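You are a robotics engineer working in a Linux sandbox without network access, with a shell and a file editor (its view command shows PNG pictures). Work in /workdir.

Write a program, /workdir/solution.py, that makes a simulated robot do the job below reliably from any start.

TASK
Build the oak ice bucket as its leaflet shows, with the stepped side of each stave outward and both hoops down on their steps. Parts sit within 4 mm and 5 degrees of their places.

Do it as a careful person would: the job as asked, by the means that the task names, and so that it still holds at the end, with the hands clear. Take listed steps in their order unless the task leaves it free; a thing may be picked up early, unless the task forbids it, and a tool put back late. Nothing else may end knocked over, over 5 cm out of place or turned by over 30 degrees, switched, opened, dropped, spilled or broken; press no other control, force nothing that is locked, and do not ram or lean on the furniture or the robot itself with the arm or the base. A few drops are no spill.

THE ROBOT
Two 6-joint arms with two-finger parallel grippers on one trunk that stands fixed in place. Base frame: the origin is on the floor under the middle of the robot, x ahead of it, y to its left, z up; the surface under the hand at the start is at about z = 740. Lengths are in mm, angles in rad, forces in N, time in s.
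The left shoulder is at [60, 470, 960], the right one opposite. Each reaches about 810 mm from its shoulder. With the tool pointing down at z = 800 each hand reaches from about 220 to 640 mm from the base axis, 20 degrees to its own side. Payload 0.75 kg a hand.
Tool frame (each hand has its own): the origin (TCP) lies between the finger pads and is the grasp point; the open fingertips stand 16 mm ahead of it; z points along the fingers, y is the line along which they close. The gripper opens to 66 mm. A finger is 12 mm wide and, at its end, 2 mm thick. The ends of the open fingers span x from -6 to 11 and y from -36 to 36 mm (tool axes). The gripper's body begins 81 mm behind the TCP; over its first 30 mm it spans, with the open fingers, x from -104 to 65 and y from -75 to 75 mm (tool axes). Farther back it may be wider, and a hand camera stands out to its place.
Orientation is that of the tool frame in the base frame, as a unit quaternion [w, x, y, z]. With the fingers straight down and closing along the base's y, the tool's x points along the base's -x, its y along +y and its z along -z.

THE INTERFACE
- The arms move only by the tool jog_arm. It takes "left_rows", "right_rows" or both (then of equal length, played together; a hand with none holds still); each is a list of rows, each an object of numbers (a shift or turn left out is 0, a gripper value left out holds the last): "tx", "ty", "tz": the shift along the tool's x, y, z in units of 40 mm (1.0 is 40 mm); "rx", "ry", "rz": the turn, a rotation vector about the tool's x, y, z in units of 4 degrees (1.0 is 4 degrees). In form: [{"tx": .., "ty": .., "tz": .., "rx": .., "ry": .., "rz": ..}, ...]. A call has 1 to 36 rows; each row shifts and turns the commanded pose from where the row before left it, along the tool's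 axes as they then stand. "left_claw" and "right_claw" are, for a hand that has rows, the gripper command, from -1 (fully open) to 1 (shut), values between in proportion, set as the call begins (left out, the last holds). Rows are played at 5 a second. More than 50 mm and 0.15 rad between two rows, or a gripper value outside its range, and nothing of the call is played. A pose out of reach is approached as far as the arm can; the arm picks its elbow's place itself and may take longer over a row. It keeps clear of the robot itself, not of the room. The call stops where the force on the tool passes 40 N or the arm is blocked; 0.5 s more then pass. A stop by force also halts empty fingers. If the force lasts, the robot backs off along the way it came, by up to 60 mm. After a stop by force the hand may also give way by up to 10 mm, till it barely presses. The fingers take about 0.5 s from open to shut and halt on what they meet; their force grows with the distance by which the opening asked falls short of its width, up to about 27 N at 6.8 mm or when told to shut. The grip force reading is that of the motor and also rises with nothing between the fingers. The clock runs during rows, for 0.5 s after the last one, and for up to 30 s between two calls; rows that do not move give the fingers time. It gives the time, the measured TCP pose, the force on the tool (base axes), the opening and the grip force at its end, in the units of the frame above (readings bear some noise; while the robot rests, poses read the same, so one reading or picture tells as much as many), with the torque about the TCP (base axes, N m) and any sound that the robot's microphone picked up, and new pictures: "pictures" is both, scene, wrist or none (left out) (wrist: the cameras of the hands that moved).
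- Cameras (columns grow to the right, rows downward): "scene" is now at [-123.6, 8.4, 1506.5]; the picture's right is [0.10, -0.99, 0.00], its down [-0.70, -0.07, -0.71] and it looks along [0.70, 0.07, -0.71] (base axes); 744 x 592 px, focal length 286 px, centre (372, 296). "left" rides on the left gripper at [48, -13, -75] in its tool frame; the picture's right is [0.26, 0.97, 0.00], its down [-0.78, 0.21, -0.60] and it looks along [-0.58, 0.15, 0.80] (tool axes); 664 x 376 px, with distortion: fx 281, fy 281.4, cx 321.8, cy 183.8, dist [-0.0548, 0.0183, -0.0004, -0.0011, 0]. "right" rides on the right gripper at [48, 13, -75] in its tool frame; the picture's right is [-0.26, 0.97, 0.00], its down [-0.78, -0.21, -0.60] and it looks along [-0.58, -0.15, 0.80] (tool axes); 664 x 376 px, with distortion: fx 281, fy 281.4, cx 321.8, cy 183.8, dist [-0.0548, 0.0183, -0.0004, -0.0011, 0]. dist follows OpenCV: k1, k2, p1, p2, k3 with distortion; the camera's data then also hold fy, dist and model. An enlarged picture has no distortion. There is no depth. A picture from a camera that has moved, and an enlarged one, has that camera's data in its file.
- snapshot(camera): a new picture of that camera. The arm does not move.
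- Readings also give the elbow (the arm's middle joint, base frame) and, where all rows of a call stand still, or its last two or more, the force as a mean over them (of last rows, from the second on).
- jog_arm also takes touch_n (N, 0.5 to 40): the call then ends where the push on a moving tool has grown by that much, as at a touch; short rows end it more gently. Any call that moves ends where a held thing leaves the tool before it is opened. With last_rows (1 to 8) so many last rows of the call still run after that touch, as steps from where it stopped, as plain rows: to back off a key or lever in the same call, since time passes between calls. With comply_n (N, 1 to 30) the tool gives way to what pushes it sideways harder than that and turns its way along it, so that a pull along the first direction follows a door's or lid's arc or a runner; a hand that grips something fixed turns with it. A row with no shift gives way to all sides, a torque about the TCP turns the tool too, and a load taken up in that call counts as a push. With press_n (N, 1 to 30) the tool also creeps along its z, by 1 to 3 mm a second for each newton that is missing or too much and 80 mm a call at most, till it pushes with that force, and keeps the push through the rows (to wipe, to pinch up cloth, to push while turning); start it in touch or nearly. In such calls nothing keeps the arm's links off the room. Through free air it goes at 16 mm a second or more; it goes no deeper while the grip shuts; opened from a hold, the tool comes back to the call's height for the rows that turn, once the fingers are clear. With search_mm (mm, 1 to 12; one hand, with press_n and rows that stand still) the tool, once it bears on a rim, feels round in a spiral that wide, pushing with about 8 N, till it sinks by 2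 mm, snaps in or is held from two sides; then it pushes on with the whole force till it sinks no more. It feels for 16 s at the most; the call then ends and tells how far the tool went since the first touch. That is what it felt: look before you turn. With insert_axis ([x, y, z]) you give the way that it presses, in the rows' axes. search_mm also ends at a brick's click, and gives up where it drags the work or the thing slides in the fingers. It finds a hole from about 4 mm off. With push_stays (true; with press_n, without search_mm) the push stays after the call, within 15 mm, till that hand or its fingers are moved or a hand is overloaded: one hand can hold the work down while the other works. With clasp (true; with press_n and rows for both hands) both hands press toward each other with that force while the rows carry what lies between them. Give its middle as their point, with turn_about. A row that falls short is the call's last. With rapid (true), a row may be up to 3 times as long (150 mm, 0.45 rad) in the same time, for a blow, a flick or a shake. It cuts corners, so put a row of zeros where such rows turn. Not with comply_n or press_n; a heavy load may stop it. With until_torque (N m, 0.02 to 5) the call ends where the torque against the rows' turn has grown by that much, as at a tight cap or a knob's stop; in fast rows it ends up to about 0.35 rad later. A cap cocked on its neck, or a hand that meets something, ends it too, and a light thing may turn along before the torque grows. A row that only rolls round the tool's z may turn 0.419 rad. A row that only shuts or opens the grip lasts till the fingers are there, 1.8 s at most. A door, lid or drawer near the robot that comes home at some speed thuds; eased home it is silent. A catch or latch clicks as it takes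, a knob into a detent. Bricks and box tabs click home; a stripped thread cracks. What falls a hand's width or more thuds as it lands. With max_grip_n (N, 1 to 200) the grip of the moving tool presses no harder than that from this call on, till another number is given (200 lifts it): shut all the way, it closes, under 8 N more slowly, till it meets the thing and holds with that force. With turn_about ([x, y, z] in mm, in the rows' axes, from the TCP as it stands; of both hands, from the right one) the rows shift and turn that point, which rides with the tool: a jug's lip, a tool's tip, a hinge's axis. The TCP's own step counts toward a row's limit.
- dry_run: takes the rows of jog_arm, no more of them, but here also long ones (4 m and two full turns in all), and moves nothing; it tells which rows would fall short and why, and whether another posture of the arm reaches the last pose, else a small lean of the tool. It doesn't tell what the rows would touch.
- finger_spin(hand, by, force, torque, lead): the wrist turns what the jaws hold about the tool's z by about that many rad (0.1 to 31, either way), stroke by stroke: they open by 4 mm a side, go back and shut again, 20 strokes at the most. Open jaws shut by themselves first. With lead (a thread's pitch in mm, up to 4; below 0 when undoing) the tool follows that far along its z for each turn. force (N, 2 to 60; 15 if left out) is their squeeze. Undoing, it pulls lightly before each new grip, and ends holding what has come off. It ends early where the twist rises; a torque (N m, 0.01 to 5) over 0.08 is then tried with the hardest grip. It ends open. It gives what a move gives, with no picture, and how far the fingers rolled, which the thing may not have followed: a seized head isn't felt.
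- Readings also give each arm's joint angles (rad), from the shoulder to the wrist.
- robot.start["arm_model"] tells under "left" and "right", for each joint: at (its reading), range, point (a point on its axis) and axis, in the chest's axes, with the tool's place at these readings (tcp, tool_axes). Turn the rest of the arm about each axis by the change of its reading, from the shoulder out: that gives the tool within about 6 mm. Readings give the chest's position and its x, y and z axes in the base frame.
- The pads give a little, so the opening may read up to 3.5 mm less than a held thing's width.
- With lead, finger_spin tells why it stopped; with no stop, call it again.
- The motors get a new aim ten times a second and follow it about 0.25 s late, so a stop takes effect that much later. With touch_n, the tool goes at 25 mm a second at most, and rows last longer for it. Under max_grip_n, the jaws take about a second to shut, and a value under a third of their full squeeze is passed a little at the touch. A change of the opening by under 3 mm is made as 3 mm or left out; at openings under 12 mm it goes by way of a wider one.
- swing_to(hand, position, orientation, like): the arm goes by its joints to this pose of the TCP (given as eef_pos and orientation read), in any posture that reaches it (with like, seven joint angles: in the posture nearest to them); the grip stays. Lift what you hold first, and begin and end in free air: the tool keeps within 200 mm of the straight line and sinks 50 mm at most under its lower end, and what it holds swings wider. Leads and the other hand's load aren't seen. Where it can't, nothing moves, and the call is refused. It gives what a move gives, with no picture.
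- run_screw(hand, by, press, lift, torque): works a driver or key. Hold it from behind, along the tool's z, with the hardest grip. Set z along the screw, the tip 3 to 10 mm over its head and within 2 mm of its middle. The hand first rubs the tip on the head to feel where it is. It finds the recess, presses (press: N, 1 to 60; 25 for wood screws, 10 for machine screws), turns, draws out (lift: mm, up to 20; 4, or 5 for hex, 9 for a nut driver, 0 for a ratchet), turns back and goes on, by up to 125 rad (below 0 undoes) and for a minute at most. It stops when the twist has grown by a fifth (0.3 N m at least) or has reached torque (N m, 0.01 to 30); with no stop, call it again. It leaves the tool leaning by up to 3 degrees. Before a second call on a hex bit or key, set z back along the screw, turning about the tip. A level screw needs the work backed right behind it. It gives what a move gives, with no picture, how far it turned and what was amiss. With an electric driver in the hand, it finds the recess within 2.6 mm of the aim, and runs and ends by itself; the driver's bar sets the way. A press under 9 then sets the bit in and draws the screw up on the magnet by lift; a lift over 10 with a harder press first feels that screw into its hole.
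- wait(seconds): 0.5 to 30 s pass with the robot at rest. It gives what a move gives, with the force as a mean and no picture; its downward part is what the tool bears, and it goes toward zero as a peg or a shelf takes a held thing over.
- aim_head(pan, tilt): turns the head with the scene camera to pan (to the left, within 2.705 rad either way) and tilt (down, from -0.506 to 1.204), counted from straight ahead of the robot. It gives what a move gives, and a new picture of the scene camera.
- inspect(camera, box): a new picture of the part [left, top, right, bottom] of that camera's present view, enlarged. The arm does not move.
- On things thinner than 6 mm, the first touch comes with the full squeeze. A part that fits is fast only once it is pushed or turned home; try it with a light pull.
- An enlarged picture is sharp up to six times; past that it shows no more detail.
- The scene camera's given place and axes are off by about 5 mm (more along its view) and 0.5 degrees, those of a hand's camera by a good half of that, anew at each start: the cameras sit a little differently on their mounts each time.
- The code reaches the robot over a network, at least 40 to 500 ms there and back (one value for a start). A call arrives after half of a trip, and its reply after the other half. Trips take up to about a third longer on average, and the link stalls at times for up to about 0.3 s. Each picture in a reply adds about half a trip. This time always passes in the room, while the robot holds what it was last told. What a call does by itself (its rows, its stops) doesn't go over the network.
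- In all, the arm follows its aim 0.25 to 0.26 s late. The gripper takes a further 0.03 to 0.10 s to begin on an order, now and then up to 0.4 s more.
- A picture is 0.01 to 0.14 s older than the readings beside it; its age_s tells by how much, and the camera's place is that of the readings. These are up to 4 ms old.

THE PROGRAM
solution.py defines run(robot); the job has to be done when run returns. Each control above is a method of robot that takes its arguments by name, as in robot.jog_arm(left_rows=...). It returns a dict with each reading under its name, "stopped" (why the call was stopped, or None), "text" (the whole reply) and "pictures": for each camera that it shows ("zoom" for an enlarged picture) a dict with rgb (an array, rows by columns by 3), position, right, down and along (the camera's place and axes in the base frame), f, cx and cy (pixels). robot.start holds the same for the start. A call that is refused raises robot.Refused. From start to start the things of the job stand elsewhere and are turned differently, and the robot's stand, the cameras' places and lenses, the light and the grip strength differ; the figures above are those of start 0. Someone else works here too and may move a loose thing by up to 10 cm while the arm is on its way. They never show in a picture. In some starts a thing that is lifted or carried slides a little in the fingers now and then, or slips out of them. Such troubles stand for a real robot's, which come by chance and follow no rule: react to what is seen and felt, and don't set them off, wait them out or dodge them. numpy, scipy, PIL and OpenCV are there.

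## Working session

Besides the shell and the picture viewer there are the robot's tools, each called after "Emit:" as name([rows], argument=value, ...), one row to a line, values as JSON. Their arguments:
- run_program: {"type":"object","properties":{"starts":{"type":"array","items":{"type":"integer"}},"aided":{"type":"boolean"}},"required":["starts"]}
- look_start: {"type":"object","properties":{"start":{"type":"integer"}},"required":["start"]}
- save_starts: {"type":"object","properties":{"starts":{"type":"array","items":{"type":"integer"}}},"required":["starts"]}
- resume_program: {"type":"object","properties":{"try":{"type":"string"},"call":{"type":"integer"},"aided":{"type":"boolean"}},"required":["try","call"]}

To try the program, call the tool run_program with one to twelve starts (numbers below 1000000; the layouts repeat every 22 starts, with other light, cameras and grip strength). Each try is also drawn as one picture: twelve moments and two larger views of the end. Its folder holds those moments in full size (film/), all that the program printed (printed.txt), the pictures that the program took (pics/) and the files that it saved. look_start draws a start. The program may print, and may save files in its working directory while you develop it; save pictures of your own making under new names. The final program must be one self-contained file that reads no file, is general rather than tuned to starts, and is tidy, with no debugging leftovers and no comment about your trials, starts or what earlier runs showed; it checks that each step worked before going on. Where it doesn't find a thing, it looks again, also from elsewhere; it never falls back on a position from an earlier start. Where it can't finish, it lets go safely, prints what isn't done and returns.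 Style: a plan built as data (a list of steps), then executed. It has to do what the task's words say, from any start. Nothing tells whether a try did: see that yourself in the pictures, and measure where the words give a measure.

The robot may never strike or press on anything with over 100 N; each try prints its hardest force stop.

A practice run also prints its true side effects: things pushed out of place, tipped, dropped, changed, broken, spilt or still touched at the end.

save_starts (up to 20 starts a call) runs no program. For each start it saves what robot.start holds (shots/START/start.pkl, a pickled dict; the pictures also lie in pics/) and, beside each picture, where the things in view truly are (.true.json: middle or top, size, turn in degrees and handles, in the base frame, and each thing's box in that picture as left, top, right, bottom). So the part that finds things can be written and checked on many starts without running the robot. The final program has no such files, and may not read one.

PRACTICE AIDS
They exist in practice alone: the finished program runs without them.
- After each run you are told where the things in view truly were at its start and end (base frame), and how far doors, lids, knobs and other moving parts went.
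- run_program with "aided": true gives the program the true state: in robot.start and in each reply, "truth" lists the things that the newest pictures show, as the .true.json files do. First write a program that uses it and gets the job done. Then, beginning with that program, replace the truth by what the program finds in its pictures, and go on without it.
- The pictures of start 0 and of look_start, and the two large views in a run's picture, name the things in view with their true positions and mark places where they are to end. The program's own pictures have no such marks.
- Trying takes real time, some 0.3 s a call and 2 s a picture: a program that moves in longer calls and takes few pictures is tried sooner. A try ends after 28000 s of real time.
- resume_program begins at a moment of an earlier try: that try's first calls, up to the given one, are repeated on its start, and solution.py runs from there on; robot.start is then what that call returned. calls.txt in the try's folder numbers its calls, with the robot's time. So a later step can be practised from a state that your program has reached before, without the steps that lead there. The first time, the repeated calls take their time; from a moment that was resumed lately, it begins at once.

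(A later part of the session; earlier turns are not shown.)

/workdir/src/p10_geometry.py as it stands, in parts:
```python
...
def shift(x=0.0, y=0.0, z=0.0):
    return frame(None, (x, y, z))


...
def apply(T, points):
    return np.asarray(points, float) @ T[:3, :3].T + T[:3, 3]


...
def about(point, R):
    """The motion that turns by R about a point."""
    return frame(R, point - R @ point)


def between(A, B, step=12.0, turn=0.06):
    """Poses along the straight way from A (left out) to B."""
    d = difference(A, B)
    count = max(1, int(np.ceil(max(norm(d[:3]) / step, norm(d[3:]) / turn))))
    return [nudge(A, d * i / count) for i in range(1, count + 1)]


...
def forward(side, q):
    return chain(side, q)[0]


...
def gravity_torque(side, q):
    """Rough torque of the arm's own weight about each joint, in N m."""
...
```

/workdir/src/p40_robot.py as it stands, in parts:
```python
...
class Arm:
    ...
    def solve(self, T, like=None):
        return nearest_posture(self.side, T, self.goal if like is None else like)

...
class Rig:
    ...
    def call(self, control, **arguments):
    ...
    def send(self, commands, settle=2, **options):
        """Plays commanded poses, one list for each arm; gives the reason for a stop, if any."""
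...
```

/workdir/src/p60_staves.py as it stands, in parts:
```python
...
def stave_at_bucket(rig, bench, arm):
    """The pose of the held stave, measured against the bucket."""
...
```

```bash
cd /workdir; grep -v ckpt runs/016_start0/trace.txt | cut -c1-210
```

```text
   0     0 ===== learning where the hands are cpu 2
  61   133 bottom [533.2  32.7 765.8] yaw -6 tilt 0 ny -0.00
  61   133 ===== finding the parts cpu 10
  70   145 survey rack [565.5 274.3 740. ] yaw -0  953(642,248,810) 915(642,352,810) 947(485,329,768) 741(656,101,745) 728(557,408,761) 663(491,196,810) 658(461,293,764) 542(609,394,766) 521(386,279,754) 498(36
  70   145 ===== bringing the bottom within reach cpu 17
  71   145     find_bucket 0.78 [533.2  32.6 765.8] yaw -6 tilt 0 ny -0.00
  71   145 bottom [533.2  32.6 765.8] yaw -6 tilt 0 ny -0.00
  71   145 < lane ([443.   32.6], ()) cpu0.0
  71   145 < rim_grip (left, [462.6  40.3 773.9] yaw 84 tilt 172 ny -0.00) cpu0.1
  79   165     reach left [-0.2 -0.6 -1.8  0.2  0.2 -0. ]
  80   167     shut left 8.0
  90   188     find_bucket 0.21 [441.   35.8 765.8] yaw -8 tilt 0 ny -0.00
  91   188     find_bucket 0.81 [438.6  43.4 765.8] yaw -32 tilt 0 ny -0.00
  91   188 bottom [438.6  43.4 765.8] yaw -32 tilt 0 ny -0.00
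  91   188 < lane ([438.6  43.4], ()) cpu0.0
  91   188 ===== stave 1 cpu 19
  96   197 survey rack [566. 278. 740.] yaw -0 til 765(491,247,813) 734(491,196,813) 770(486,330,768) 689(385,278,756) 650(362,334,746) 645(460,293,764) 567(642,352,813) 463(642,248,812) 471(657,101,745) 392(61
  96   197 < choose_stave ([490.6 195.9 813.4] yaw 90 tilt 0 ny 0.00, Grip(-2.5 left w8/36 z[  0   3 -10])) cpu1.8
  96   197 > take_stave [490.6 195.9 813.4] yaw 90 tilt 0 ny 0.00 Grip(-2.5 left w8/36 z[  0   3 -10])
  99   208     close 0.81 [ 0.3 -0.1 -1.6 -0.6  0.3  0.2]
 102   213     reach left [ 0.5 -1.9 -2.9  0.4  0.2 -0. ]
 103   215     shut left 8.0
 106   220     inhand 0.75 [ 1.  -1.2  0.8  0.4  0.3 -0.1]
 106   220     inhand 0.75 [ 1.  -0.9 -0.1  0.2  0.3 -0.2]
 106   220   held left w8.0 G [-0.7 -0.5 53.8] z [ 2.9 -0.1 -9.6] y [-0.  10.  -0.1]
 106   220 < regrip (left, 1) cpu0.5
 106   220 > seat_stave left 1
 110   230     at 2 0.79 tip [ 4.   3.1 37.8] rot [ 0.4 -0.2  0. ]  b0.87[0.5 0.2 0.3 0. ] b0.80[-0.  -0.1  0.1 -0. ]
 113   235     at 2 0.77 tip [-0.9 -4.8  0.2] rot [-0.4  0.2 -0.8]  b0.88[ 0.4 -0.3  0.2 -0.1] b0.78[-0.2 -0.1  0.4 -0. ]
 116   240     at 2 0.76 tip [ 2.9  1.8 13.7] rot [ 0.3 -0.4 -0.9]  b0.88[ 0.3 -0.3  0.2  0. ] b0.78[-0.1 -0.1  0.2 -0. ]
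 119   246     at 2 0.74 tip [-2.2 -1.2 -0.4] rot [-1.1  0.3 -0.9]  b0.89[ 0.2 -0.   0.4  0.2] b0.79[ 0.1  0.   0.  -0. ]
 122   251     at 2 0.76 tip [-3.4 -0.6 -0.1] rot [ 0.2  0.7 -0.3]  b0.88[ 0.4  0.   0.2 -0.1] b0.79[-0.2 -0.   0.4 -0. ]
 125   256     at 2 0.79 tip [1.3 2.8 9.3] rot [ 1.1  0.2 -0.5]  b0.89[0.2 0.3 0.9 0.1] b0.80[-0.4 -0.1  0.6 -0. ]
 128   262     at 2 0.73 tip [-2.3 -1.7 -0.2] rot [0.3 1.  0.4]  b0.89[ 0.3 -0.1  0.1  0. ] b0.78[ 0.1  0.   0.1 -0.1]
 131   267     at 2 0.77 tip [0.4 2.1 8.5] rot [1.2 0.7 0.9]  b0.88[ 0.2  0.   0.2 -0. ] b0.80[-0.1 -0.   0.3 -0. ]
 134   272     at 2 0.74 tip [-0.9 -0.4  0.8] rot [0.9 0.9 0.3]  b0.88[ 0.5 -0.1  0.1 -0. ] b0.78[-0.2 -0.1  0.3 -0. ]
 134   272 < line_up 0.83 cpu6.2
 136   278 < push_home True cpu0.0
 138   278     at 2 0.72 tip [  0.1   0.4 -13.3] rot [ 1.4  0.8 -0.5]  b0.88[ 0.1  0.   0.3 -0.1] b0.78[-0.4 -0.1  0.7 -0. ]
 143   285     stands 0.74 [ 0.2 -0.3 -0.5  0.1  0.1 -0.4]  b0.79[ 0.5 -0.2  0.3  0. ] b0.77[-0.5 -0.1  0.8 -0. ]
 143   285 < stands_in -0.48 cpu0.6
 146   292     find_bucket 0.79 [438.6  43.4 765.8] yaw -32 tilt 0 ny -0.00
 146   292 bottom [438.6  43.4 765.8] yaw -32 tilt 0 ny -0.00
 146   292 ===== stave 2 cpu 35
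 151   298 survey rack [565.9 274.9 740. ] yaw 1 t 956(484,329,768) 740(386,279,754) 765(362,335,745) 687(459,293,764) 558(641,352,813) 522(642,248,813) 483(561,411,757) 473(491,247,810) 434(655,100,747) 361(61
 151   298 < choose_stave ([490.6 247.3 810.1] yaw 90 tilt 0 ny -0.00, Grip(-2.5 left w8/36 z[  0   1 -10])) cpu1.5
 151   298 > take_stave [490.6 247.3 810.1] yaw 90 tilt 0 ny -0.00 Grip(-2.5 left w8/36 z[  0   1 -10])
 154   309     close 0.79 [-0.1  0.3  1.  -0.1  0.3  0.2]
 157   314     reach left [-0.7  0.8  0.2  0.2 -0.1  0.2]
 158   316     shut left 8.0
 161   321     inhand 0.77 [-0.6 -0.2  1.1  0.  -1.   0.6]
 161   321     inhand 0.77 [-0.7  0.   0.4 -0.1 -1.   0.6]
 161   321   held left w8.0 G [ 1.5 -0.9 50.4] z [ 1.5  0.1 -9.9] y [ 0.1 10.   0.1]
 161   321 < regrip (left, 2) cpu0.0
 161   321 > seat_stave left 2
 165   328     at 2 0.80 tip [-4.8 22.7 41.6] rot [ 0.7 -0.8 -0.3]  b0.88[-0.1  0.5  0.5  0. ] b0.77[-0.1 -0.   0.2  0. ]
 168   334     at 2 0.69 tip [2.  2.2 6.3] rot [-0.  -1.5 -0.9]  b0.88[-0.4  0.6  0.7  0.1] b0.78[-0.2 -0.   0.3  0. ]
 171   339     at 2 0.66 tip [-1.5  0.5  0.9] rot [ 0.  -1.2 -0.7]  b0.86[-0.1 -0.1  0.1  0.1] b0.76[-0.5 -0.1  0.7 -0. ]
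 174   345     at 2 0.56 tip [1.3 0.7 6.3] rot [ 0.3 -1.5 -0.7]  b0.87[-0.2  0.1  0.5 -0.1] b0.77[-0.5 -0.1  0.8 -0. ]
 177   350     at 2 0.59 tip [0.7 0.5 4.5] rot [ 0.5 -1.8 -0.7]  b0.87[-0.1  0.4  0.8  0.1] b0.77[-0.3 -0.   0.5  0. ]
 180   355     at 2 0.62 tip [-0.5 -0.5  3.7] rot [-0.3 -0.5  0.3]  b0.87[-0.1  0.1  0.6 -0.1] b0.77[-0.3 -0.   0.6  0. ]
 183   361     at 2 0.62 tip [ 0.8 -0.4  3.8] rot [-0.  -0.6  0.3]  b0.87[-0.   0.6  0.8 -0. ] b0.77[-0.7 -0.1  1.   0. ]
 186   366     at 2 0.63 tip [ 0.3 -0.3  2.1] rot [-0.2 -0.4  0.3]  b0.87[-0.   0.4  0.8 -0. ] b0.77[-0.7 -0.1  1.   0. ]
 186   366 < line_up 2.10 cpu5.7
 188   372 < push_home True cpu0.0
 190   372     at 2 0.58 tip [  0.2   0.1 -13.9] rot [-0.3  0.2  0.2]  b0.86[-0.2  0.3  0.6 -0. ] b0.76[-0.6  0.   0.8  0. ]
 195   379     stands 0.61 [ 0.3 -0.1 -0.2  0.   0.1  0. ]  b0.75[-0.   0.3  0.6 -0.1] b0.74[-0.6 -0.1  0.9 -0. ]
 195   379 < stands_in -0.17 cpu0.7
 198   386     find_bucket 0.77 [438.7  43.4 765.8] yaw -32 tilt 0 ny -0.00
 198   386 bottom [438.7  43.4 765.8] yaw -32 tilt 0 ny -0.00
 198   386 ===== stave 3 cpu 50
 203   393 survey rack [566.1 278.5 740. ] yaw 0 t 900(485,329,769) 724(560,410,758) 735(361,334,746) 717(386,279,754) 592(642,352,813) 561(460,293,764) 525(615,459,751) 417(608,394,768) 332(627,243,827) 276(65
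 203   393 < choose_stave ([626.5 243.3 826.8] yaw 89 tilt 1 ny -0.02, Grip(0.1 left w35/51 z[  2   0 -10])) cpu1.2
 203   393 > take_stave [626.5 243.3 826.8] yaw 89 tilt 1 ny -0.02 Grip(0.1 left w35/51 z[  2   0 -10])
 206   404     close 0.27 [-6.6  8.3 -0.2 -2.4 -1.4  0.6]
 206   404 PRINT stave 3: a stave is not where it was seen
 206   404 > recover 
 212   417     find_bucket 0.77 [438.7  43.4 765.8] yaw -32 tilt 0 ny -0.00
 212   417 bottom [438.7  43.4 765.8] yaw -32 tilt 0 ny -0.00
 217   425 survey rack [566.1 278.3 740. ] yaw 0 t 893(484,329,767) 796(642,352,810) 704(641,248,813) 615(459,293,763) 538(381,276,761) 608(362,335,745) 394(657,100,745) 368(614,397,758) 521(560,409,756) 103(28
 217   425 < choose_stave ([641.6 351.6 809.9] yaw 90 tilt 0 ny 0.00, Grip(0.1 left w35/51 z[  2   0 -10])) cpu1.3
 217   425 > take_stave [641.6 351.6 809.9] yaw 90 tilt 0 ny 0.00 Grip(0.1 left w35/51 z[  2   0 -10])
 220   436     close 0.82 [-1.1  1.6 -0.1 -0.1  0.3 -0.4]
 223   441     reach left [0.5 0.3 1.  0.  0.2 0.1]
 224   443     shut left 33.4
 227   448     inhand 0.80 [ 0.2  0.8  0.7 -0.2  0.2 -0.4]
 227   448     inhand 0.80 [ 0.2  0.8  0.7 -0.2  0.2 -0.2]
 227   448   held left w33.4 G [-0.2  0.1  4.9] z [ 0.  -2.5 -9.7] y [10.   0.1  0. ]
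 227   448 > hand_over left ([  2.    2.5 -47. ] yaw 180 tilt 0 ny -0.00, [ -2.    2.5 -47. ] yaw 0 tilt 0 ny 0.00, [ -2.9   2.5 -46.7] yaw 180 tilt 34 ny 0.00 ..6)
 232   462     taker 0.72 [-2.1 -0.7 -0.  -0.2 -0.  -0.4]
 235   467     reach right [-2.  -0.  -1.2 -0.2 -0.3  0.4]
 236   469     shut right 14.1
 241   481     inhand 0.71 [-1.2  1.1 -1.5 -0.7  2.5  0.5]
 241   481     inhand 0.75 [-0.2  0.6 -0.7  0.3  0.3  0. ]
 241   481   held right w13.7 G [ -3.2   2.6 -48.4] z [ 5.7 -0.1  8.2] y [ -0.  -10.   -0.1]
 241   481 > hand_over right ([ 2.  -0.5 52. ] yaw 180 tilt 180 ny 0.00)
 246   491     taker 0.78 [ 2.   1.1  0.4 -0.4 -0.2 -0.2]
 249   496     reach left [ 0.3 -1.2 -1.2  0.2  0.  -0.1]
 250   498     shut left 8.0
 255   508     inhand 0.75 [ 0.4  0.8  0.8  0.3 -0.1 -0. ]
 255   508     inhand 0.75 [ 0.7 -0.2  0.4  0.2 -0.2 -0.1]
 255   508   held left w8.0 G [ 1.4 -0.6 53.4] z [ -0.   -0.1 -10. ] y [-0.  10.  -0.1]
 255   508 < regrip (left, 3) cpu2.5
 255   508 > seat_stave left 3
 259   516     at 2 0.76 tip [-3.6 22.3 39.9] rot [ 0.2 -1.6 -0.1]  b0.85[-0.5  0.2  0.5 -0.1] b0.77[-0.6 -0.   0.8  0. ]
 262   522     at 2 0.68 tip [2.3 2.  9.2] rot [-0.1 -1.2 -0.4]  b0.84[-0.8  0.2  0.6  0.1] b0.74[-0.8 -0.1  1.2  0.1]
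 265   527     at 2 0.58 tip [ 0.4 -0.4  3.5] rot [-0.3 -1.  -0.4]  b0.84[-0.4  0.3  1.  -0. ] b0.75[-0.7 -0.   1.   0.1]
 265   527 < line_up 3.55 cpu2.3
 267   534 < push_home True cpu0.0
 269   534     at 2 0.57 tip [ -0.3  -0.2 -14. ] rot [-0.1 -0.4 -0.6]  b0.86[-0.5  0.2  1.  -0. ] b0.75[-0.4 -0.   0.6  0. ]
 274   540     stands 0.62 [-0.4  0.1 -0.3 -0.1  0.1 -0.4]  b0.71[-0.5  0.4  0.9 -0. ] b0.72[-0.7 -0.   1.1  0.1]
 274   540 < stands_in -0.26 cpu0.8
 277   548     find_bucket 0.75 [438.6  43.4 765.8] yaw -32 tilt 0 ny -0.00
 277   548 bottom [438.6  43.4 765.8] yaw -32 tilt 0 ny -0.00
```

```bash
cd /workdir; grep -v ckpt runs/016_start8/trace.txt | cut -c1-190 | sed -n '/stave 2 cpu/,$p'
```

```text
 112   215 ===== stave 2 cpu 29
 117   219 survey rack [464.9 218.8 740. ] yaw -0  1154(466,185,770) 1004(552,56,745) 955(575,320,763) 946(540,192,812) 838(469,142,771) 826(425,81,746) 619(574,231,774) 481(283,258,754) 401
 117   219 < choose_stave ([540.3 192.3 811.9] yaw 90 tilt 0 ny 0.00, Grip(-2.2 left w8/36 z[  0   1 -10])) cpu1.5
 117   219 > take_stave [540.3 192.3 811.9] yaw 90 tilt 0 ny 0.00 Grip(-2.2 left w8/36 z[  0   1 -10])
 120   230     close 0.72 [ 0.4 -0.7  0.1  0.1 -0.1 -0.6]
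 123   235     reach left [-0.5  0.2 -3.3  0.3  0.2 -0.1]
 124   237     shut left 7.8
 127   241     inhand 0.71 [-0.4 -0.3 -0.7 -0.  -0.3 -0.3]
 127   241     inhand 0.71 [-0.4 -0.1 -1.1 -0.1 -0.3 -0.4]
 127   241   held left w7.8 G [ 1.3 -0.3 56. ] z [ 1.5  0.  -9.9] y [-0.1 10.   0. ]
 127   241 < regrip (left, 2) cpu0.0
 127   241 > seat_stave left 2
 131   248     at 2 0.70 tip [-6.2 19.3 40.8] rot [-0.3 -1.   0.4]  b0.83[-0.   0.2 -0.1  0.1] b0.75[ 0.2 -0.  -0.3  0.1]
 134   252     at 2 0.55 tip [ 2.7 -0.9 22.6] rot [-0.9 -1.9 -0.3]  b0.84[-0.1  0.1 -0.1  0.1] b0.74[ 0.2  0.  -0.2  0.1]
 137   257     at 2 0.61 tip [-0.3  0.1  7.7] rot [-0.4 -0.7 -0. ]  b0.84[-0.  -0.3 -0.3  0. ] b0.77[ 0.1  0.  -0.1  0.1]
 140   262     at 2 0.60 tip [-0.1  0.2  4. ] rot [-0.3 -0.8 -0.1]  b0.85[-0.  -0.1 -0.2 -0. ] b0.76[ 0.1  0.  -0.1  0.1]
 140   262 < line_up 4.02 cpu2.7
 142   268 < push_home True cpu0.0
 144   268     at 2 0.54 tip [  0.2  -0.2 -14.1] rot [-0.  -0.1 -0.3]  b0.84[-0.   0.2 -0.4  0. ] b0.76[ 0.1  0.1 -0.   0.1]
 149   274     stands 0.53 [ 0.  -0.2 -0.2 -0.   0.1 -0.1]  b0.72[-0.1  0.2 -0.4  0.1] b0.69[ 0.1  0.  -0.1  0.1]
 149   274 < stands_in -0.19 cpu0.7
 152   279     find_bucket 0.75 [417.7 -20.2 766.2] yaw -5 tilt 0 ny 0.00
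 152   279 bottom [417.7 -20.2 766.2] yaw -5 tilt 0 ny 0.00
 152   279 ===== stave 3 cpu 41
 157   284 survey rack [465.1 218.6 740. ] yaw -0  1065(426,81,745) 1027(466,185,769) 729(528,398,745) 863(434,273,764) 657(279,183,748) 636(469,142,770) 638(286,260,748) 542(575,232,773) 35
 157   284 < choose_stave ([574.9 231.6 773.4] yaw 45 tilt 108 ny 0.21, Grip(0.0 left w12/40 z[  0  -2 -10])) cpu1.3
 157   284 > take_stave [574.9 231.6 773.4] yaw 45 tilt 108 ny 0.21 Grip(0.0 left w12/40 z[  0  -2 -10])
 160   296     close 0.73 [-0.5 -1.  -0.6  0.2  0.8 -0.3]
 163   300     reach left [-0.9  0.6 -0.8  0.2  0.1  0.1]
 164   302     shut left 10.8
 167   307     inhand 0.57 [ 0.6 -1.9 -0.1  0.2 -2.9  1.2]
 167   307     inhand 0.56 [ 0.5 -1.8  0.4 -0.1 -2.2  0.9]
 167   307   held left w10.8 G [ 5.5  0.9 -5.9] z [-9.6 -0.1  2.7] y [-0.1 10.  -0.1]
 167   307 > hand_over left ([ 0.5 -0.5 52.2] yaw 0 tilt 163 ny -0.00)
 172   317     taker 0.74 [-1.3  0.4 -0.2  0.8  0.6  1.7]
 175   322     reach right [-0.1 -0.  -1.   0.1 -0.   0. ]
 176   324     shut right 7.8
 182   338     inhand 0.77 [-0.3 -1.3  0.  -0.1  0.   0.5]
 182   338     inhand 0.77 [-0.3 -1.5  0.1 -0.1  0.   0.5]
 182   338   held right w7.8 G [-0.1 -0.3 52.4] z [-3.   0.  -9.5] y [ -0.1 -10.    0. ]
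 182   338 < regrip (right, 0) cpu1.1
 182   338 > seat_stave right 0
 186   345     at 2 0.77 tip [ 4.7 26.9 41.7] rot [ 1.6  0.5 -0.1]  b0.75[-0.9 -0.2 -0.5  0.2] b0.75[-0.   0.1  0.1  0.1]
 189   350     at 2 0.68 tip [3.2 1.6 4.8] rot [-0.2  0.5  0.3]  b0.80[-0.3 -0.2 -0.5  0.2] b0.74[-0.1  0.   0.1  0.1]
 192   355     at 2 0.62 tip [-0.7  1.3  7.3] rot [0.  0.8 0.4]  b0.79[-0.4 -0.  -0.4  0.2] b0.74[-0.   0.   0.   0.1]
 195   360     at 2 0.62 tip [ 0.5 -0.5  2.2] rot [-0.   0.7  0.2]  b0.78[-0.2 -0.2 -0.2  0.5] b0.74[-0.   0.   0.1  0.1]
 198   365     at 2 0.64 tip [ 0.6 -0.3  2.4] rot [-0.2  0.6  0.4]  b0.77[-0.4 -0.4 -0.   0.2] b0.74[-0.1  0.   0.1  0.1]
 201   370     at 2 0.65 tip [-2.   1.7  6.6] rot [-0.   0.9  0.4]  b0.77[-0.2  0.  -0.3  0.3] b0.74[-0.3  0.1  0.4  0.1]
 204   375     at 2 0.67 tip [ 3.  -2.7  0.3] rot [-1.3 -0.5  0.1]  b0.78[-0.4 -0.4  0.1  0.2] b0.72[-0.3  0.2  0.4  0.1]
 207   380     at 2 0.59 tip [1.1 0.7 3.2] rot [-0.6 -0.5 -0.9]  b0.78[-0.2 -0.3  0.2  0.3] b0.74[-0.2  0.1  0.3  0.1]
 210   385     at 2 0.53 tip [-0.  -0.4  3.8] rot [-0.6 -0.5  0.3]  b0.77[-0.6  0.1 -0.2  0.2] b0.73[-0.2  0.1  0.4  0.1]
 210   385 < line_up 3.76 cpu6.7
 212   391 < push_home True cpu0.0
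 214   391     at 2 0.52 tip [ -0.1  -0.2 -13. ] rot [-0.8 -1.1  0. ]  b0.78[ 0.1 -0.1 -0.3  0.6] b0.72[-0.1  0.1  0.2  0.1]
 219   397     stands 0.52 [-0.   0.2  0.1  0.  -0.   0.4]  b0.67[-0.5 -0.1 -0.2  0.2] b0.69[-0.2  0.1  0.4  0.1]
 219   397 < stands_in 0.07 cpu0.7
 222   403     find_bucket 0.72 [417.7 -20.1 766.2] yaw -5 tilt 0 ny 0.00
 222   403 bottom [417.7 -20.1 766.2] yaw -5 tilt 0 ny 0.00
```

```bash
cd /workdir; cat > dev/x1.py <<'EOF'
import numpy as np, itertools
def patch(M,rig,bench):
    globals().update({k:v for k,v in vars(M).items() if not k.startswith('__')})
    def swing(arm,c):
        T=forward(arm.side,c); x,y,z,w=Rotation.from_matrix(T[:3,:3]).as_quat().tolist()
        rig.call('swing_to',hand=arm.name,position=T[:3,3].tolist(),orientation=[w,x,y,z],like=np.insert(c,2,0).tolist()); arm.command=T
    def line_up(rig,bench,arm,home,away):
        aim=shift(z=TENON_LENGTH+HOVER+1)@about(apply(home,TIP),rot(0.013*np.cross(UP,away)))@home
        S=M.stave_at_bucket(rig,bench,arm); say('q',np.degrees(arm.reading))
        def change(S,goal): return arm.solve(goal@inv(S)@arm.pose,arm.joints)-arm.joints
        q=arm.joints+change(S,aim); d=arm.solve(shift(*4*away+18*UP)@forward(arm.side,q),q)-q; say('d',np.degrees(d))
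        d=np.sign(d)*np.maximum(np.abs(d),2.5*arm.lag)
        c=q-arm.offset-arm.lag*np.sign(d)+arm.sag*gravity_torque(arm.side,q)
        for k in range(6):
            swing(arm,c+d); swing(arm,c)
            say('res',(np.degrees(arm.reading-c)*100).round(0))
            S=M.stave_at_bucket(rig,bench,arm); c=c+0.9*change(S,aim)
        say('jog'); command=forward(arm.side,c)
        for k in range(5):
            above, over = shift(*4 * away + 22 * UP) @ command, shift(z=11) @ command
            rig.send({arm:between(arm.command, above, 8) + [above] + between(above, over, 3) + between(over, command, 2)})
            say('res',(np.degrees(arm.reading-arm.solve(arm.command,arm.reading))*100).round(0))
            S=M.stave_at_bucket(rig,bench,arm); command=shift(*(apply(aim,TIP)-apply(S,TIP))*.8)@command
        raise SystemError('done')
    M.line_up=line_up
EOF
cat > solution.py <<'EOF'
import sys; sys.path.insert(0,'/workdir/dev')
import harness,x1,os
def run(robot): harness.main(robot,resume=('016_start0',106) if os.getcwd().endswith('0') else ('016_start8',182),patch=x1.patch)
EOF
```

```text
(no output)
```

Emit:
resume_program(try="016_start0", call=106)

```text
start 0: the program ran to its end; ended at 279 s after 43 calls; force stops 0; side effects: bu stave4 is still touched; picture: runs/017_start0/film.png
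truly, at the start (base frame, mm): bucket bottom middle [526.0, 29.0, 753.0], turned -96.0 degrees; oak stave middle [479.0, 325.0, 771.0], turned 98.0 degrees; oak stave middle [553.0, 405.0, 760.0], turned -53.0 degrees; oak stave middle [482.0, 243.0, 812.0], turned -90.0 degrees; oak stave middle [482.0, 192.0, 812.0], turned -90.0 degrees; oak stave middle [611.0, 456.0, 746.0], turned 112.0 degrees; oak stave middle [609.0, 392.0, 762.0], turned -36.0 degrees; oak stave middle [356.0, 330.0, 747.0], turned 152.0 degrees; oak stave middle [379.0, 274.0, 751.0], turned -160.0 degrees; oak stave middle [633.0, 348.0, 812.0], turned -90.0 degrees; oak stave middle [454.0, 288.0, 762.0], turned -86.0 degrees; oak stave middle [632.0, 244.0, 812.0], turned -90.0 degrees; oak stave middle [650.0, 97.0, 747.0], turned -149.0 degrees; black hoop middle [608.0, -189.0, 757.0], turned -91.0 degrees; brass hoop middle [452.0, -347.0, 757.0], turned -91.0 degrees; steel liner middle [614.0, -354.0, 802.0], turned -91.0 degrees
truly, at the end (base frame, mm): bucket bottom middle [432.0, 39.0, 753.0], turned -92.0 degrees; oak stave middle [479.0, 325.0, 771.0], turned 98.0 degrees; oak stave middle [553.0, 405.0, 760.0], turned -53.0 degrees; oak stave middle [482.0, 243.0, 812.0], turned -90.0 degrees; oak stave middle [496.0, 38.0, 829.0], turned 88.0 degrees; oak stave middle [611.0, 456.0, 746.0], turned 112.0 degrees; oak stave middle [609.0, 392.0, 762.0], turned -36.0 degrees; oak stave middle [356.0, 330.0, 747.0], turned 152.0 degrees; oak stave middle [379.0, 274.0, 751.0], turned -160.0 degrees; oak stave middle [633.0, 348.0, 812.0], turned -90.0 degrees; oak stave middle [454.0, 288.0, 762.0], turned -86.0 degrees; oak stave middle [633.0, 244.0, 812.0], turned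 -90.0 degrees; oak stave middle [650.0, 97.0, 747.0], turned -149.0 degrees; black hoop middle [608.0, -189.0, 757.0], turned -91.0 degrees; brass hoop middle [452.0, -347.0, 757.0], turned -91.0 degrees; steel liner middle [614.0, -354.0, 802.0], turned -91.0 degrees
.give_up(rig,bench); break
           ~~~~~~~~~^^^^^^^^^^^^^^^^^^^^
  File "main.py", line 2166, in perform
    step.action(rig, bench, *step.arguments)
    ~~~~~~~~~~~^^^^^^^^^^^^^^^^^^^^^^^^^^^^^
  File "main.py", line 2028, in add_stave
    seat_stave(rig, bench, arm, slot)
    ~~~~~~~~~~^^^^^^^^^^^^^^^^^^^^^^^
  File "/workdir/dev/harness.py", line 67, in g
    c=time.process_time(); r=f(*a,**k)
                             ~^^^^^^^^
  File "main.py", line 2004, in seat_stave
    command, height = line_up(rig, bench, arm, home, away)
                      ~~~~~~~^^^^^^^^^^^^^^^^^^^^^^^^^^^^^
  File "/workdir/dev/x1.py", line 24, in line_up
    raise SystemError('done')
SystemError: done

filled 0 t 278 calls 149 cpu 11
```

Emit:
resume_program(try="016_start8", call=182)

```text
start 8: the program ran to its end; ended at 388 s after 43 calls; force stops 0; side effects: bu stave9 is still touched; picture: runs/018_start8/film.png
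truly, at the start (base frame, mm): bucket bottom middle [414.0, -19.0, 753.0], turned -94.0 degrees; oak stave middle [426.0, 274.0, 766.0], turned 158.0 degrees; oak stave middle [281.0, 260.0, 746.0], turned -57.0 degrees; oak stave middle [383.0, 194.0, 812.0], turned -90.0 degrees; oak stave middle [422.0, 82.0, 747.0], turned 90.0 degrees; oak stave middle [522.0, 400.0, 747.0], turned 1.0 degrees; oak stave middle [274.0, 184.0, 746.0], turned -76.0 degrees; oak stave middle [462.0, 186.0, 771.0], turned -102.0 degrees; oak stave middle [570.0, 322.0, 765.0], turned -54.0 degrees; oak stave middle [570.0, 231.0, 774.0], turned -136.0 degrees; oak stave middle [464.0, 143.0, 768.0], turned 85.0 degrees; oak stave middle [533.0, 194.0, 812.0], turned -90.0 degrees; oak stave middle [548.0, 58.0, 747.0], turned 105.0 degrees; black hoop middle [551.0, -209.0, 757.0], turned -2.0 degrees; brass hoop middle [386.0, -395.0, 757.0], turned -90.0 degrees; steel liner middle [548.0, -400.0, 802.0], turned -90.0 degrees
truly, at the end (base frame, mm): bucket bottom middle [414.0, -19.0, 753.0], turned -94.0 degrees; oak stave middle [426.0, 274.0, 766.0], turned 158.0 degrees; oak stave middle [281.0, 260.0, 746.0], turned -57.0 degrees; oak stave middle [473.0, 10.0, 814.0], turned 116.0 degrees; oak stave middle [422.0, 82.0, 747.0], turned 90.0 degrees; oak stave middle [522.0, 400.0, 747.0], turned 1.0 degrees; oak stave middle [274.0, 184.0, 746.0], turned -76.0 degrees; oak stave middle [461.0, 186.0, 771.0], turned -102.0 degrees; oak stave middle [570.0, 322.0, 765.0], turned -54.0 degrees; oak stave middle [480.0, -24.0, 833.0], turned 87.0 degrees; oak stave middle [464.0, 143.0, 768.0], turned 85.0 degrees; oak stave middle [451.0, 34.0, 814.0], turned 145.0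 degrees; oak stave middle [548.0, 58.0, 747.0], turned 105.0 degrees; black hoop middle [551.0, -209.0, 757.0], turned -2.0 degrees; brass hoop middle [386.0, -395.0, 757.0], turned -90.0 degrees; steel liner middle [548.0, -400.0, 802.0], turned -90.0 degrees
.give_up(rig,bench); break
           ~~~~~~~~~^^^^^^^^^^^^^^^^^^^^
  File "main.py", line 2166, in perform
    step.action(rig, bench, *step.arguments)
    ~~~~~~~~~~~^^^^^^^^^^^^^^^^^^^^^^^^^^^^^
  File "main.py", line 2028, in add_stave
    seat_stave(rig, bench, arm, slot)
    ~~~~~~~~~~^^^^^^^^^^^^^^^^^^^^^^^
  File "/workdir/dev/harness.py", line 67, in g
    c=time.process_time(); r=f(*a,**k)
                             ~^^^^^^^^
  File "main.py", line 2004, in seat_stave
    command, height = line_up(rig, bench, arm, home, away)
                      ~~~~~~~^^^^^^^^^^^^^^^^^^^^^^^^^^^^^
  File "/workdir/dev/x1.py", line 24, in line_up
    raise SystemError('done')
SystemError: done

filled 2 t 387 calls 225 cpu 10
```

```bash
cd /workdir; for r in runs/017* runs/018*; do grep -v ckpt $r/trace.txt | cut -c1-75 | head -32; done
```

```text
 106   220 ===== stave 1 cpu 2
 106   220 < regrip (left, 1) cpu0.6
 106   220 > seat_stave left 1
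 110   231     at 2 0.80 tip [ 4.4  3.8 40.6] rot [ 0.7 -0.5 -0.3]  b0.88[0
 110   231 q [ 38.7  53.2  32.   18.   84.8 -52.7]
 110   231 d [ 0.  -0.2 -3.1 -0.2  3.2  0.8]
 112   234 res [ 18.  46.   8. -24.  18.  16.]
 114   234     at 2 0.80 tip [ 3.8  2.3 17.7] rot [ 1.2 -1.   0. ]  b0.88[ 
 116   238 res [ 25.  49.  25. -38.  15.  12.]
 118   238     at 2 0.73 tip [-0.4  0.9  4.1] rot [ 0.2  0.  -0.1]  b0.89[ 
 120   241 res [ 26.  66. -30. -40.  40.  28.]
 122   241     at 2 0.76 tip [-0.4 -0.3  4. ] rot [-0.3  0.1  0.3]  b0.89[ 
 124   245 res [ 23.  30.  38. -26.  -6.  27.]
 126   245     at 2 0.73 tip [ 0.6 -0.3  4.8] rot [ 0.1 -0.2  0.3]  b0.89[ 
 128   248 res [ 25.  93. -73. -34.  85.  20.]
 130   248     at 2 0.75 tip [-0.2 -0.2  4.1] rot [-0.3  0.2 -0.8]  b0.89[ 
 132   251 res [ 20.  43.  21. -60.  13.  18.]
 134   251     at 2 0.75 tip [-2.   0.6  3. ] rot [0.1 0.1 0.2]  b0.89[ 0.4
 134   251 jog
 135   257 res [ 14.  63.  39. -27.   5.  -6.]
 137   257     at 2 0.77 tip [ 0.2 -0.7  2.6] rot [-0.1 -0.  -0.3]  b0.88[ 
 138   262 res [  6.  92. -18. -25.  40.  -2.]
 140   262     at 2 0.76 tip [ 0.3 -0.4  2.7] rot [-0.3 -0.  -0.4]  b0.89[ 
 141   267 res [ 11. 102. -32. -36.  54.   2.]
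 143   267     at 2 0.76 tip [ 0.1 -0.8  3.1] rot [-0.5  0.1 -0.4]  b0.89[ 
 144   273 res [ 15.  85.  -7. -34.  30.   4.]
 146   273     at 2 0.73 tip [0.7 0.3 4.5] rot [-0.4  0.  -0.3]  b0.88[ 0.3
 147   278 res [ 19. 117.  -3. -25.  21. -11.]
 149   278     at 2 0.73 tip [-0.9 -0.6  0.5] rot [-0.6  0.2 -0.4]  b0.89[ 
 149   278 Traceback (most recent call last):
  File "/workdir/dev/harness.py", line 116, in main
    if not M.perform(rig,bench,steps[n]): say('FAILED'); print('FAILED',ste
 182   338 ===== stave 3 cpu 1
 182   338 < regrip (right, 0) cpu0.2
 182   338 > seat_stave right 0
 186   346     at 2 0.77 tip [ 4.7 27.7 42.9] rot [1.7 0.6 0. ]  b0.77[-0.4
 186   346 q [ 40.2  51.4  36.   14.   79.4 -48. ]
 186   346 d [-0.4 -1.3 -1.1 -0.1  2.4  0.2]
 188   349 res [-16.  51.  -6. -41.  41.  20.]
 190   349     at 2 0.68 tip [-2.   2.4 15.7] rot [0.5 1.4 0.4]  b0.77[-0.5
 192   352 res [-20.  42.  15. -16.  15.  12.]
 194   352     at 2 0.61 tip [-0.8  0.7  4.2] rot [-0.1  1.1 -1.4]  b0.77[-
 196   355 res [ -6.  27.  43. -36.  -6.  23.]
 198   355     at 2 0.63 tip [-0.1  0.7  3.7] rot [-0.   0.8  0.2]  b0.76[-
 200   357 res [-18.  67. -43. -40.  61.  -0.]
 202   357     at 2 0.64 tip [ 0.6 -0.6  2.4] rot [-0.6  0.5  0.8]  b0.78[-
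 204   360 res [-17.  49.  11. -17.  26.  10.]
 206   360     at 2 0.60 tip [ 0.3 -0.2  5.6] rot [-0.2  0.9 -0.7]  b0.77[-
 208   363 res [-14.  45.  11. -28.  22.  41.]
 210   363     at 2 0.60 tip [-0.6  0.3  3.6] rot [-0.3  0.9 -0.8]  b0.79[-
 210   363 jog
 211   368 res [ -8.  47.  27. -18.  10.  22.]
 213   368     at 2 0.66 tip [-0.2 -1.4  4. ] rot [-0.3  0.6  1.5]  b0.78[-
 214   372 res [ -2.  56.  21. -20.   4.  18.]
 216   372     at 2 0.60 tip [-0.1  0.6  3.2] rot [-0.1  0.7  0.6]  b0.80[-
 217   377 res [ -6.  66.  14. -29.  14.  23.]
 219   377     at 2 0.61 tip [-0.1  0.5  3.6] rot [-0.2  0.6  0.7]  b0.76[-
 220   382 res [ -7.  79.  31. -29.   2.  11.]
 222   382     at 2 0.68 tip [ 1.2 -1.4  2.1] rot [-0.5  0.3  1.5]  b0.78[-
 223   387 res [ -5.  76. -16. -24.  24.  19.]
 225   387     at 2 0.56 tip [-0.7  0.8  5.7] rot [-0.2  0.5  1.7]  b0.80[-
 225   387 Traceback (most recent call last):
  File "/workdir/dev/harness.py", line 116, in main
    if not M.perform(rig,bench,steps[n]): say('FAILED'); print('FAILED',ste
```

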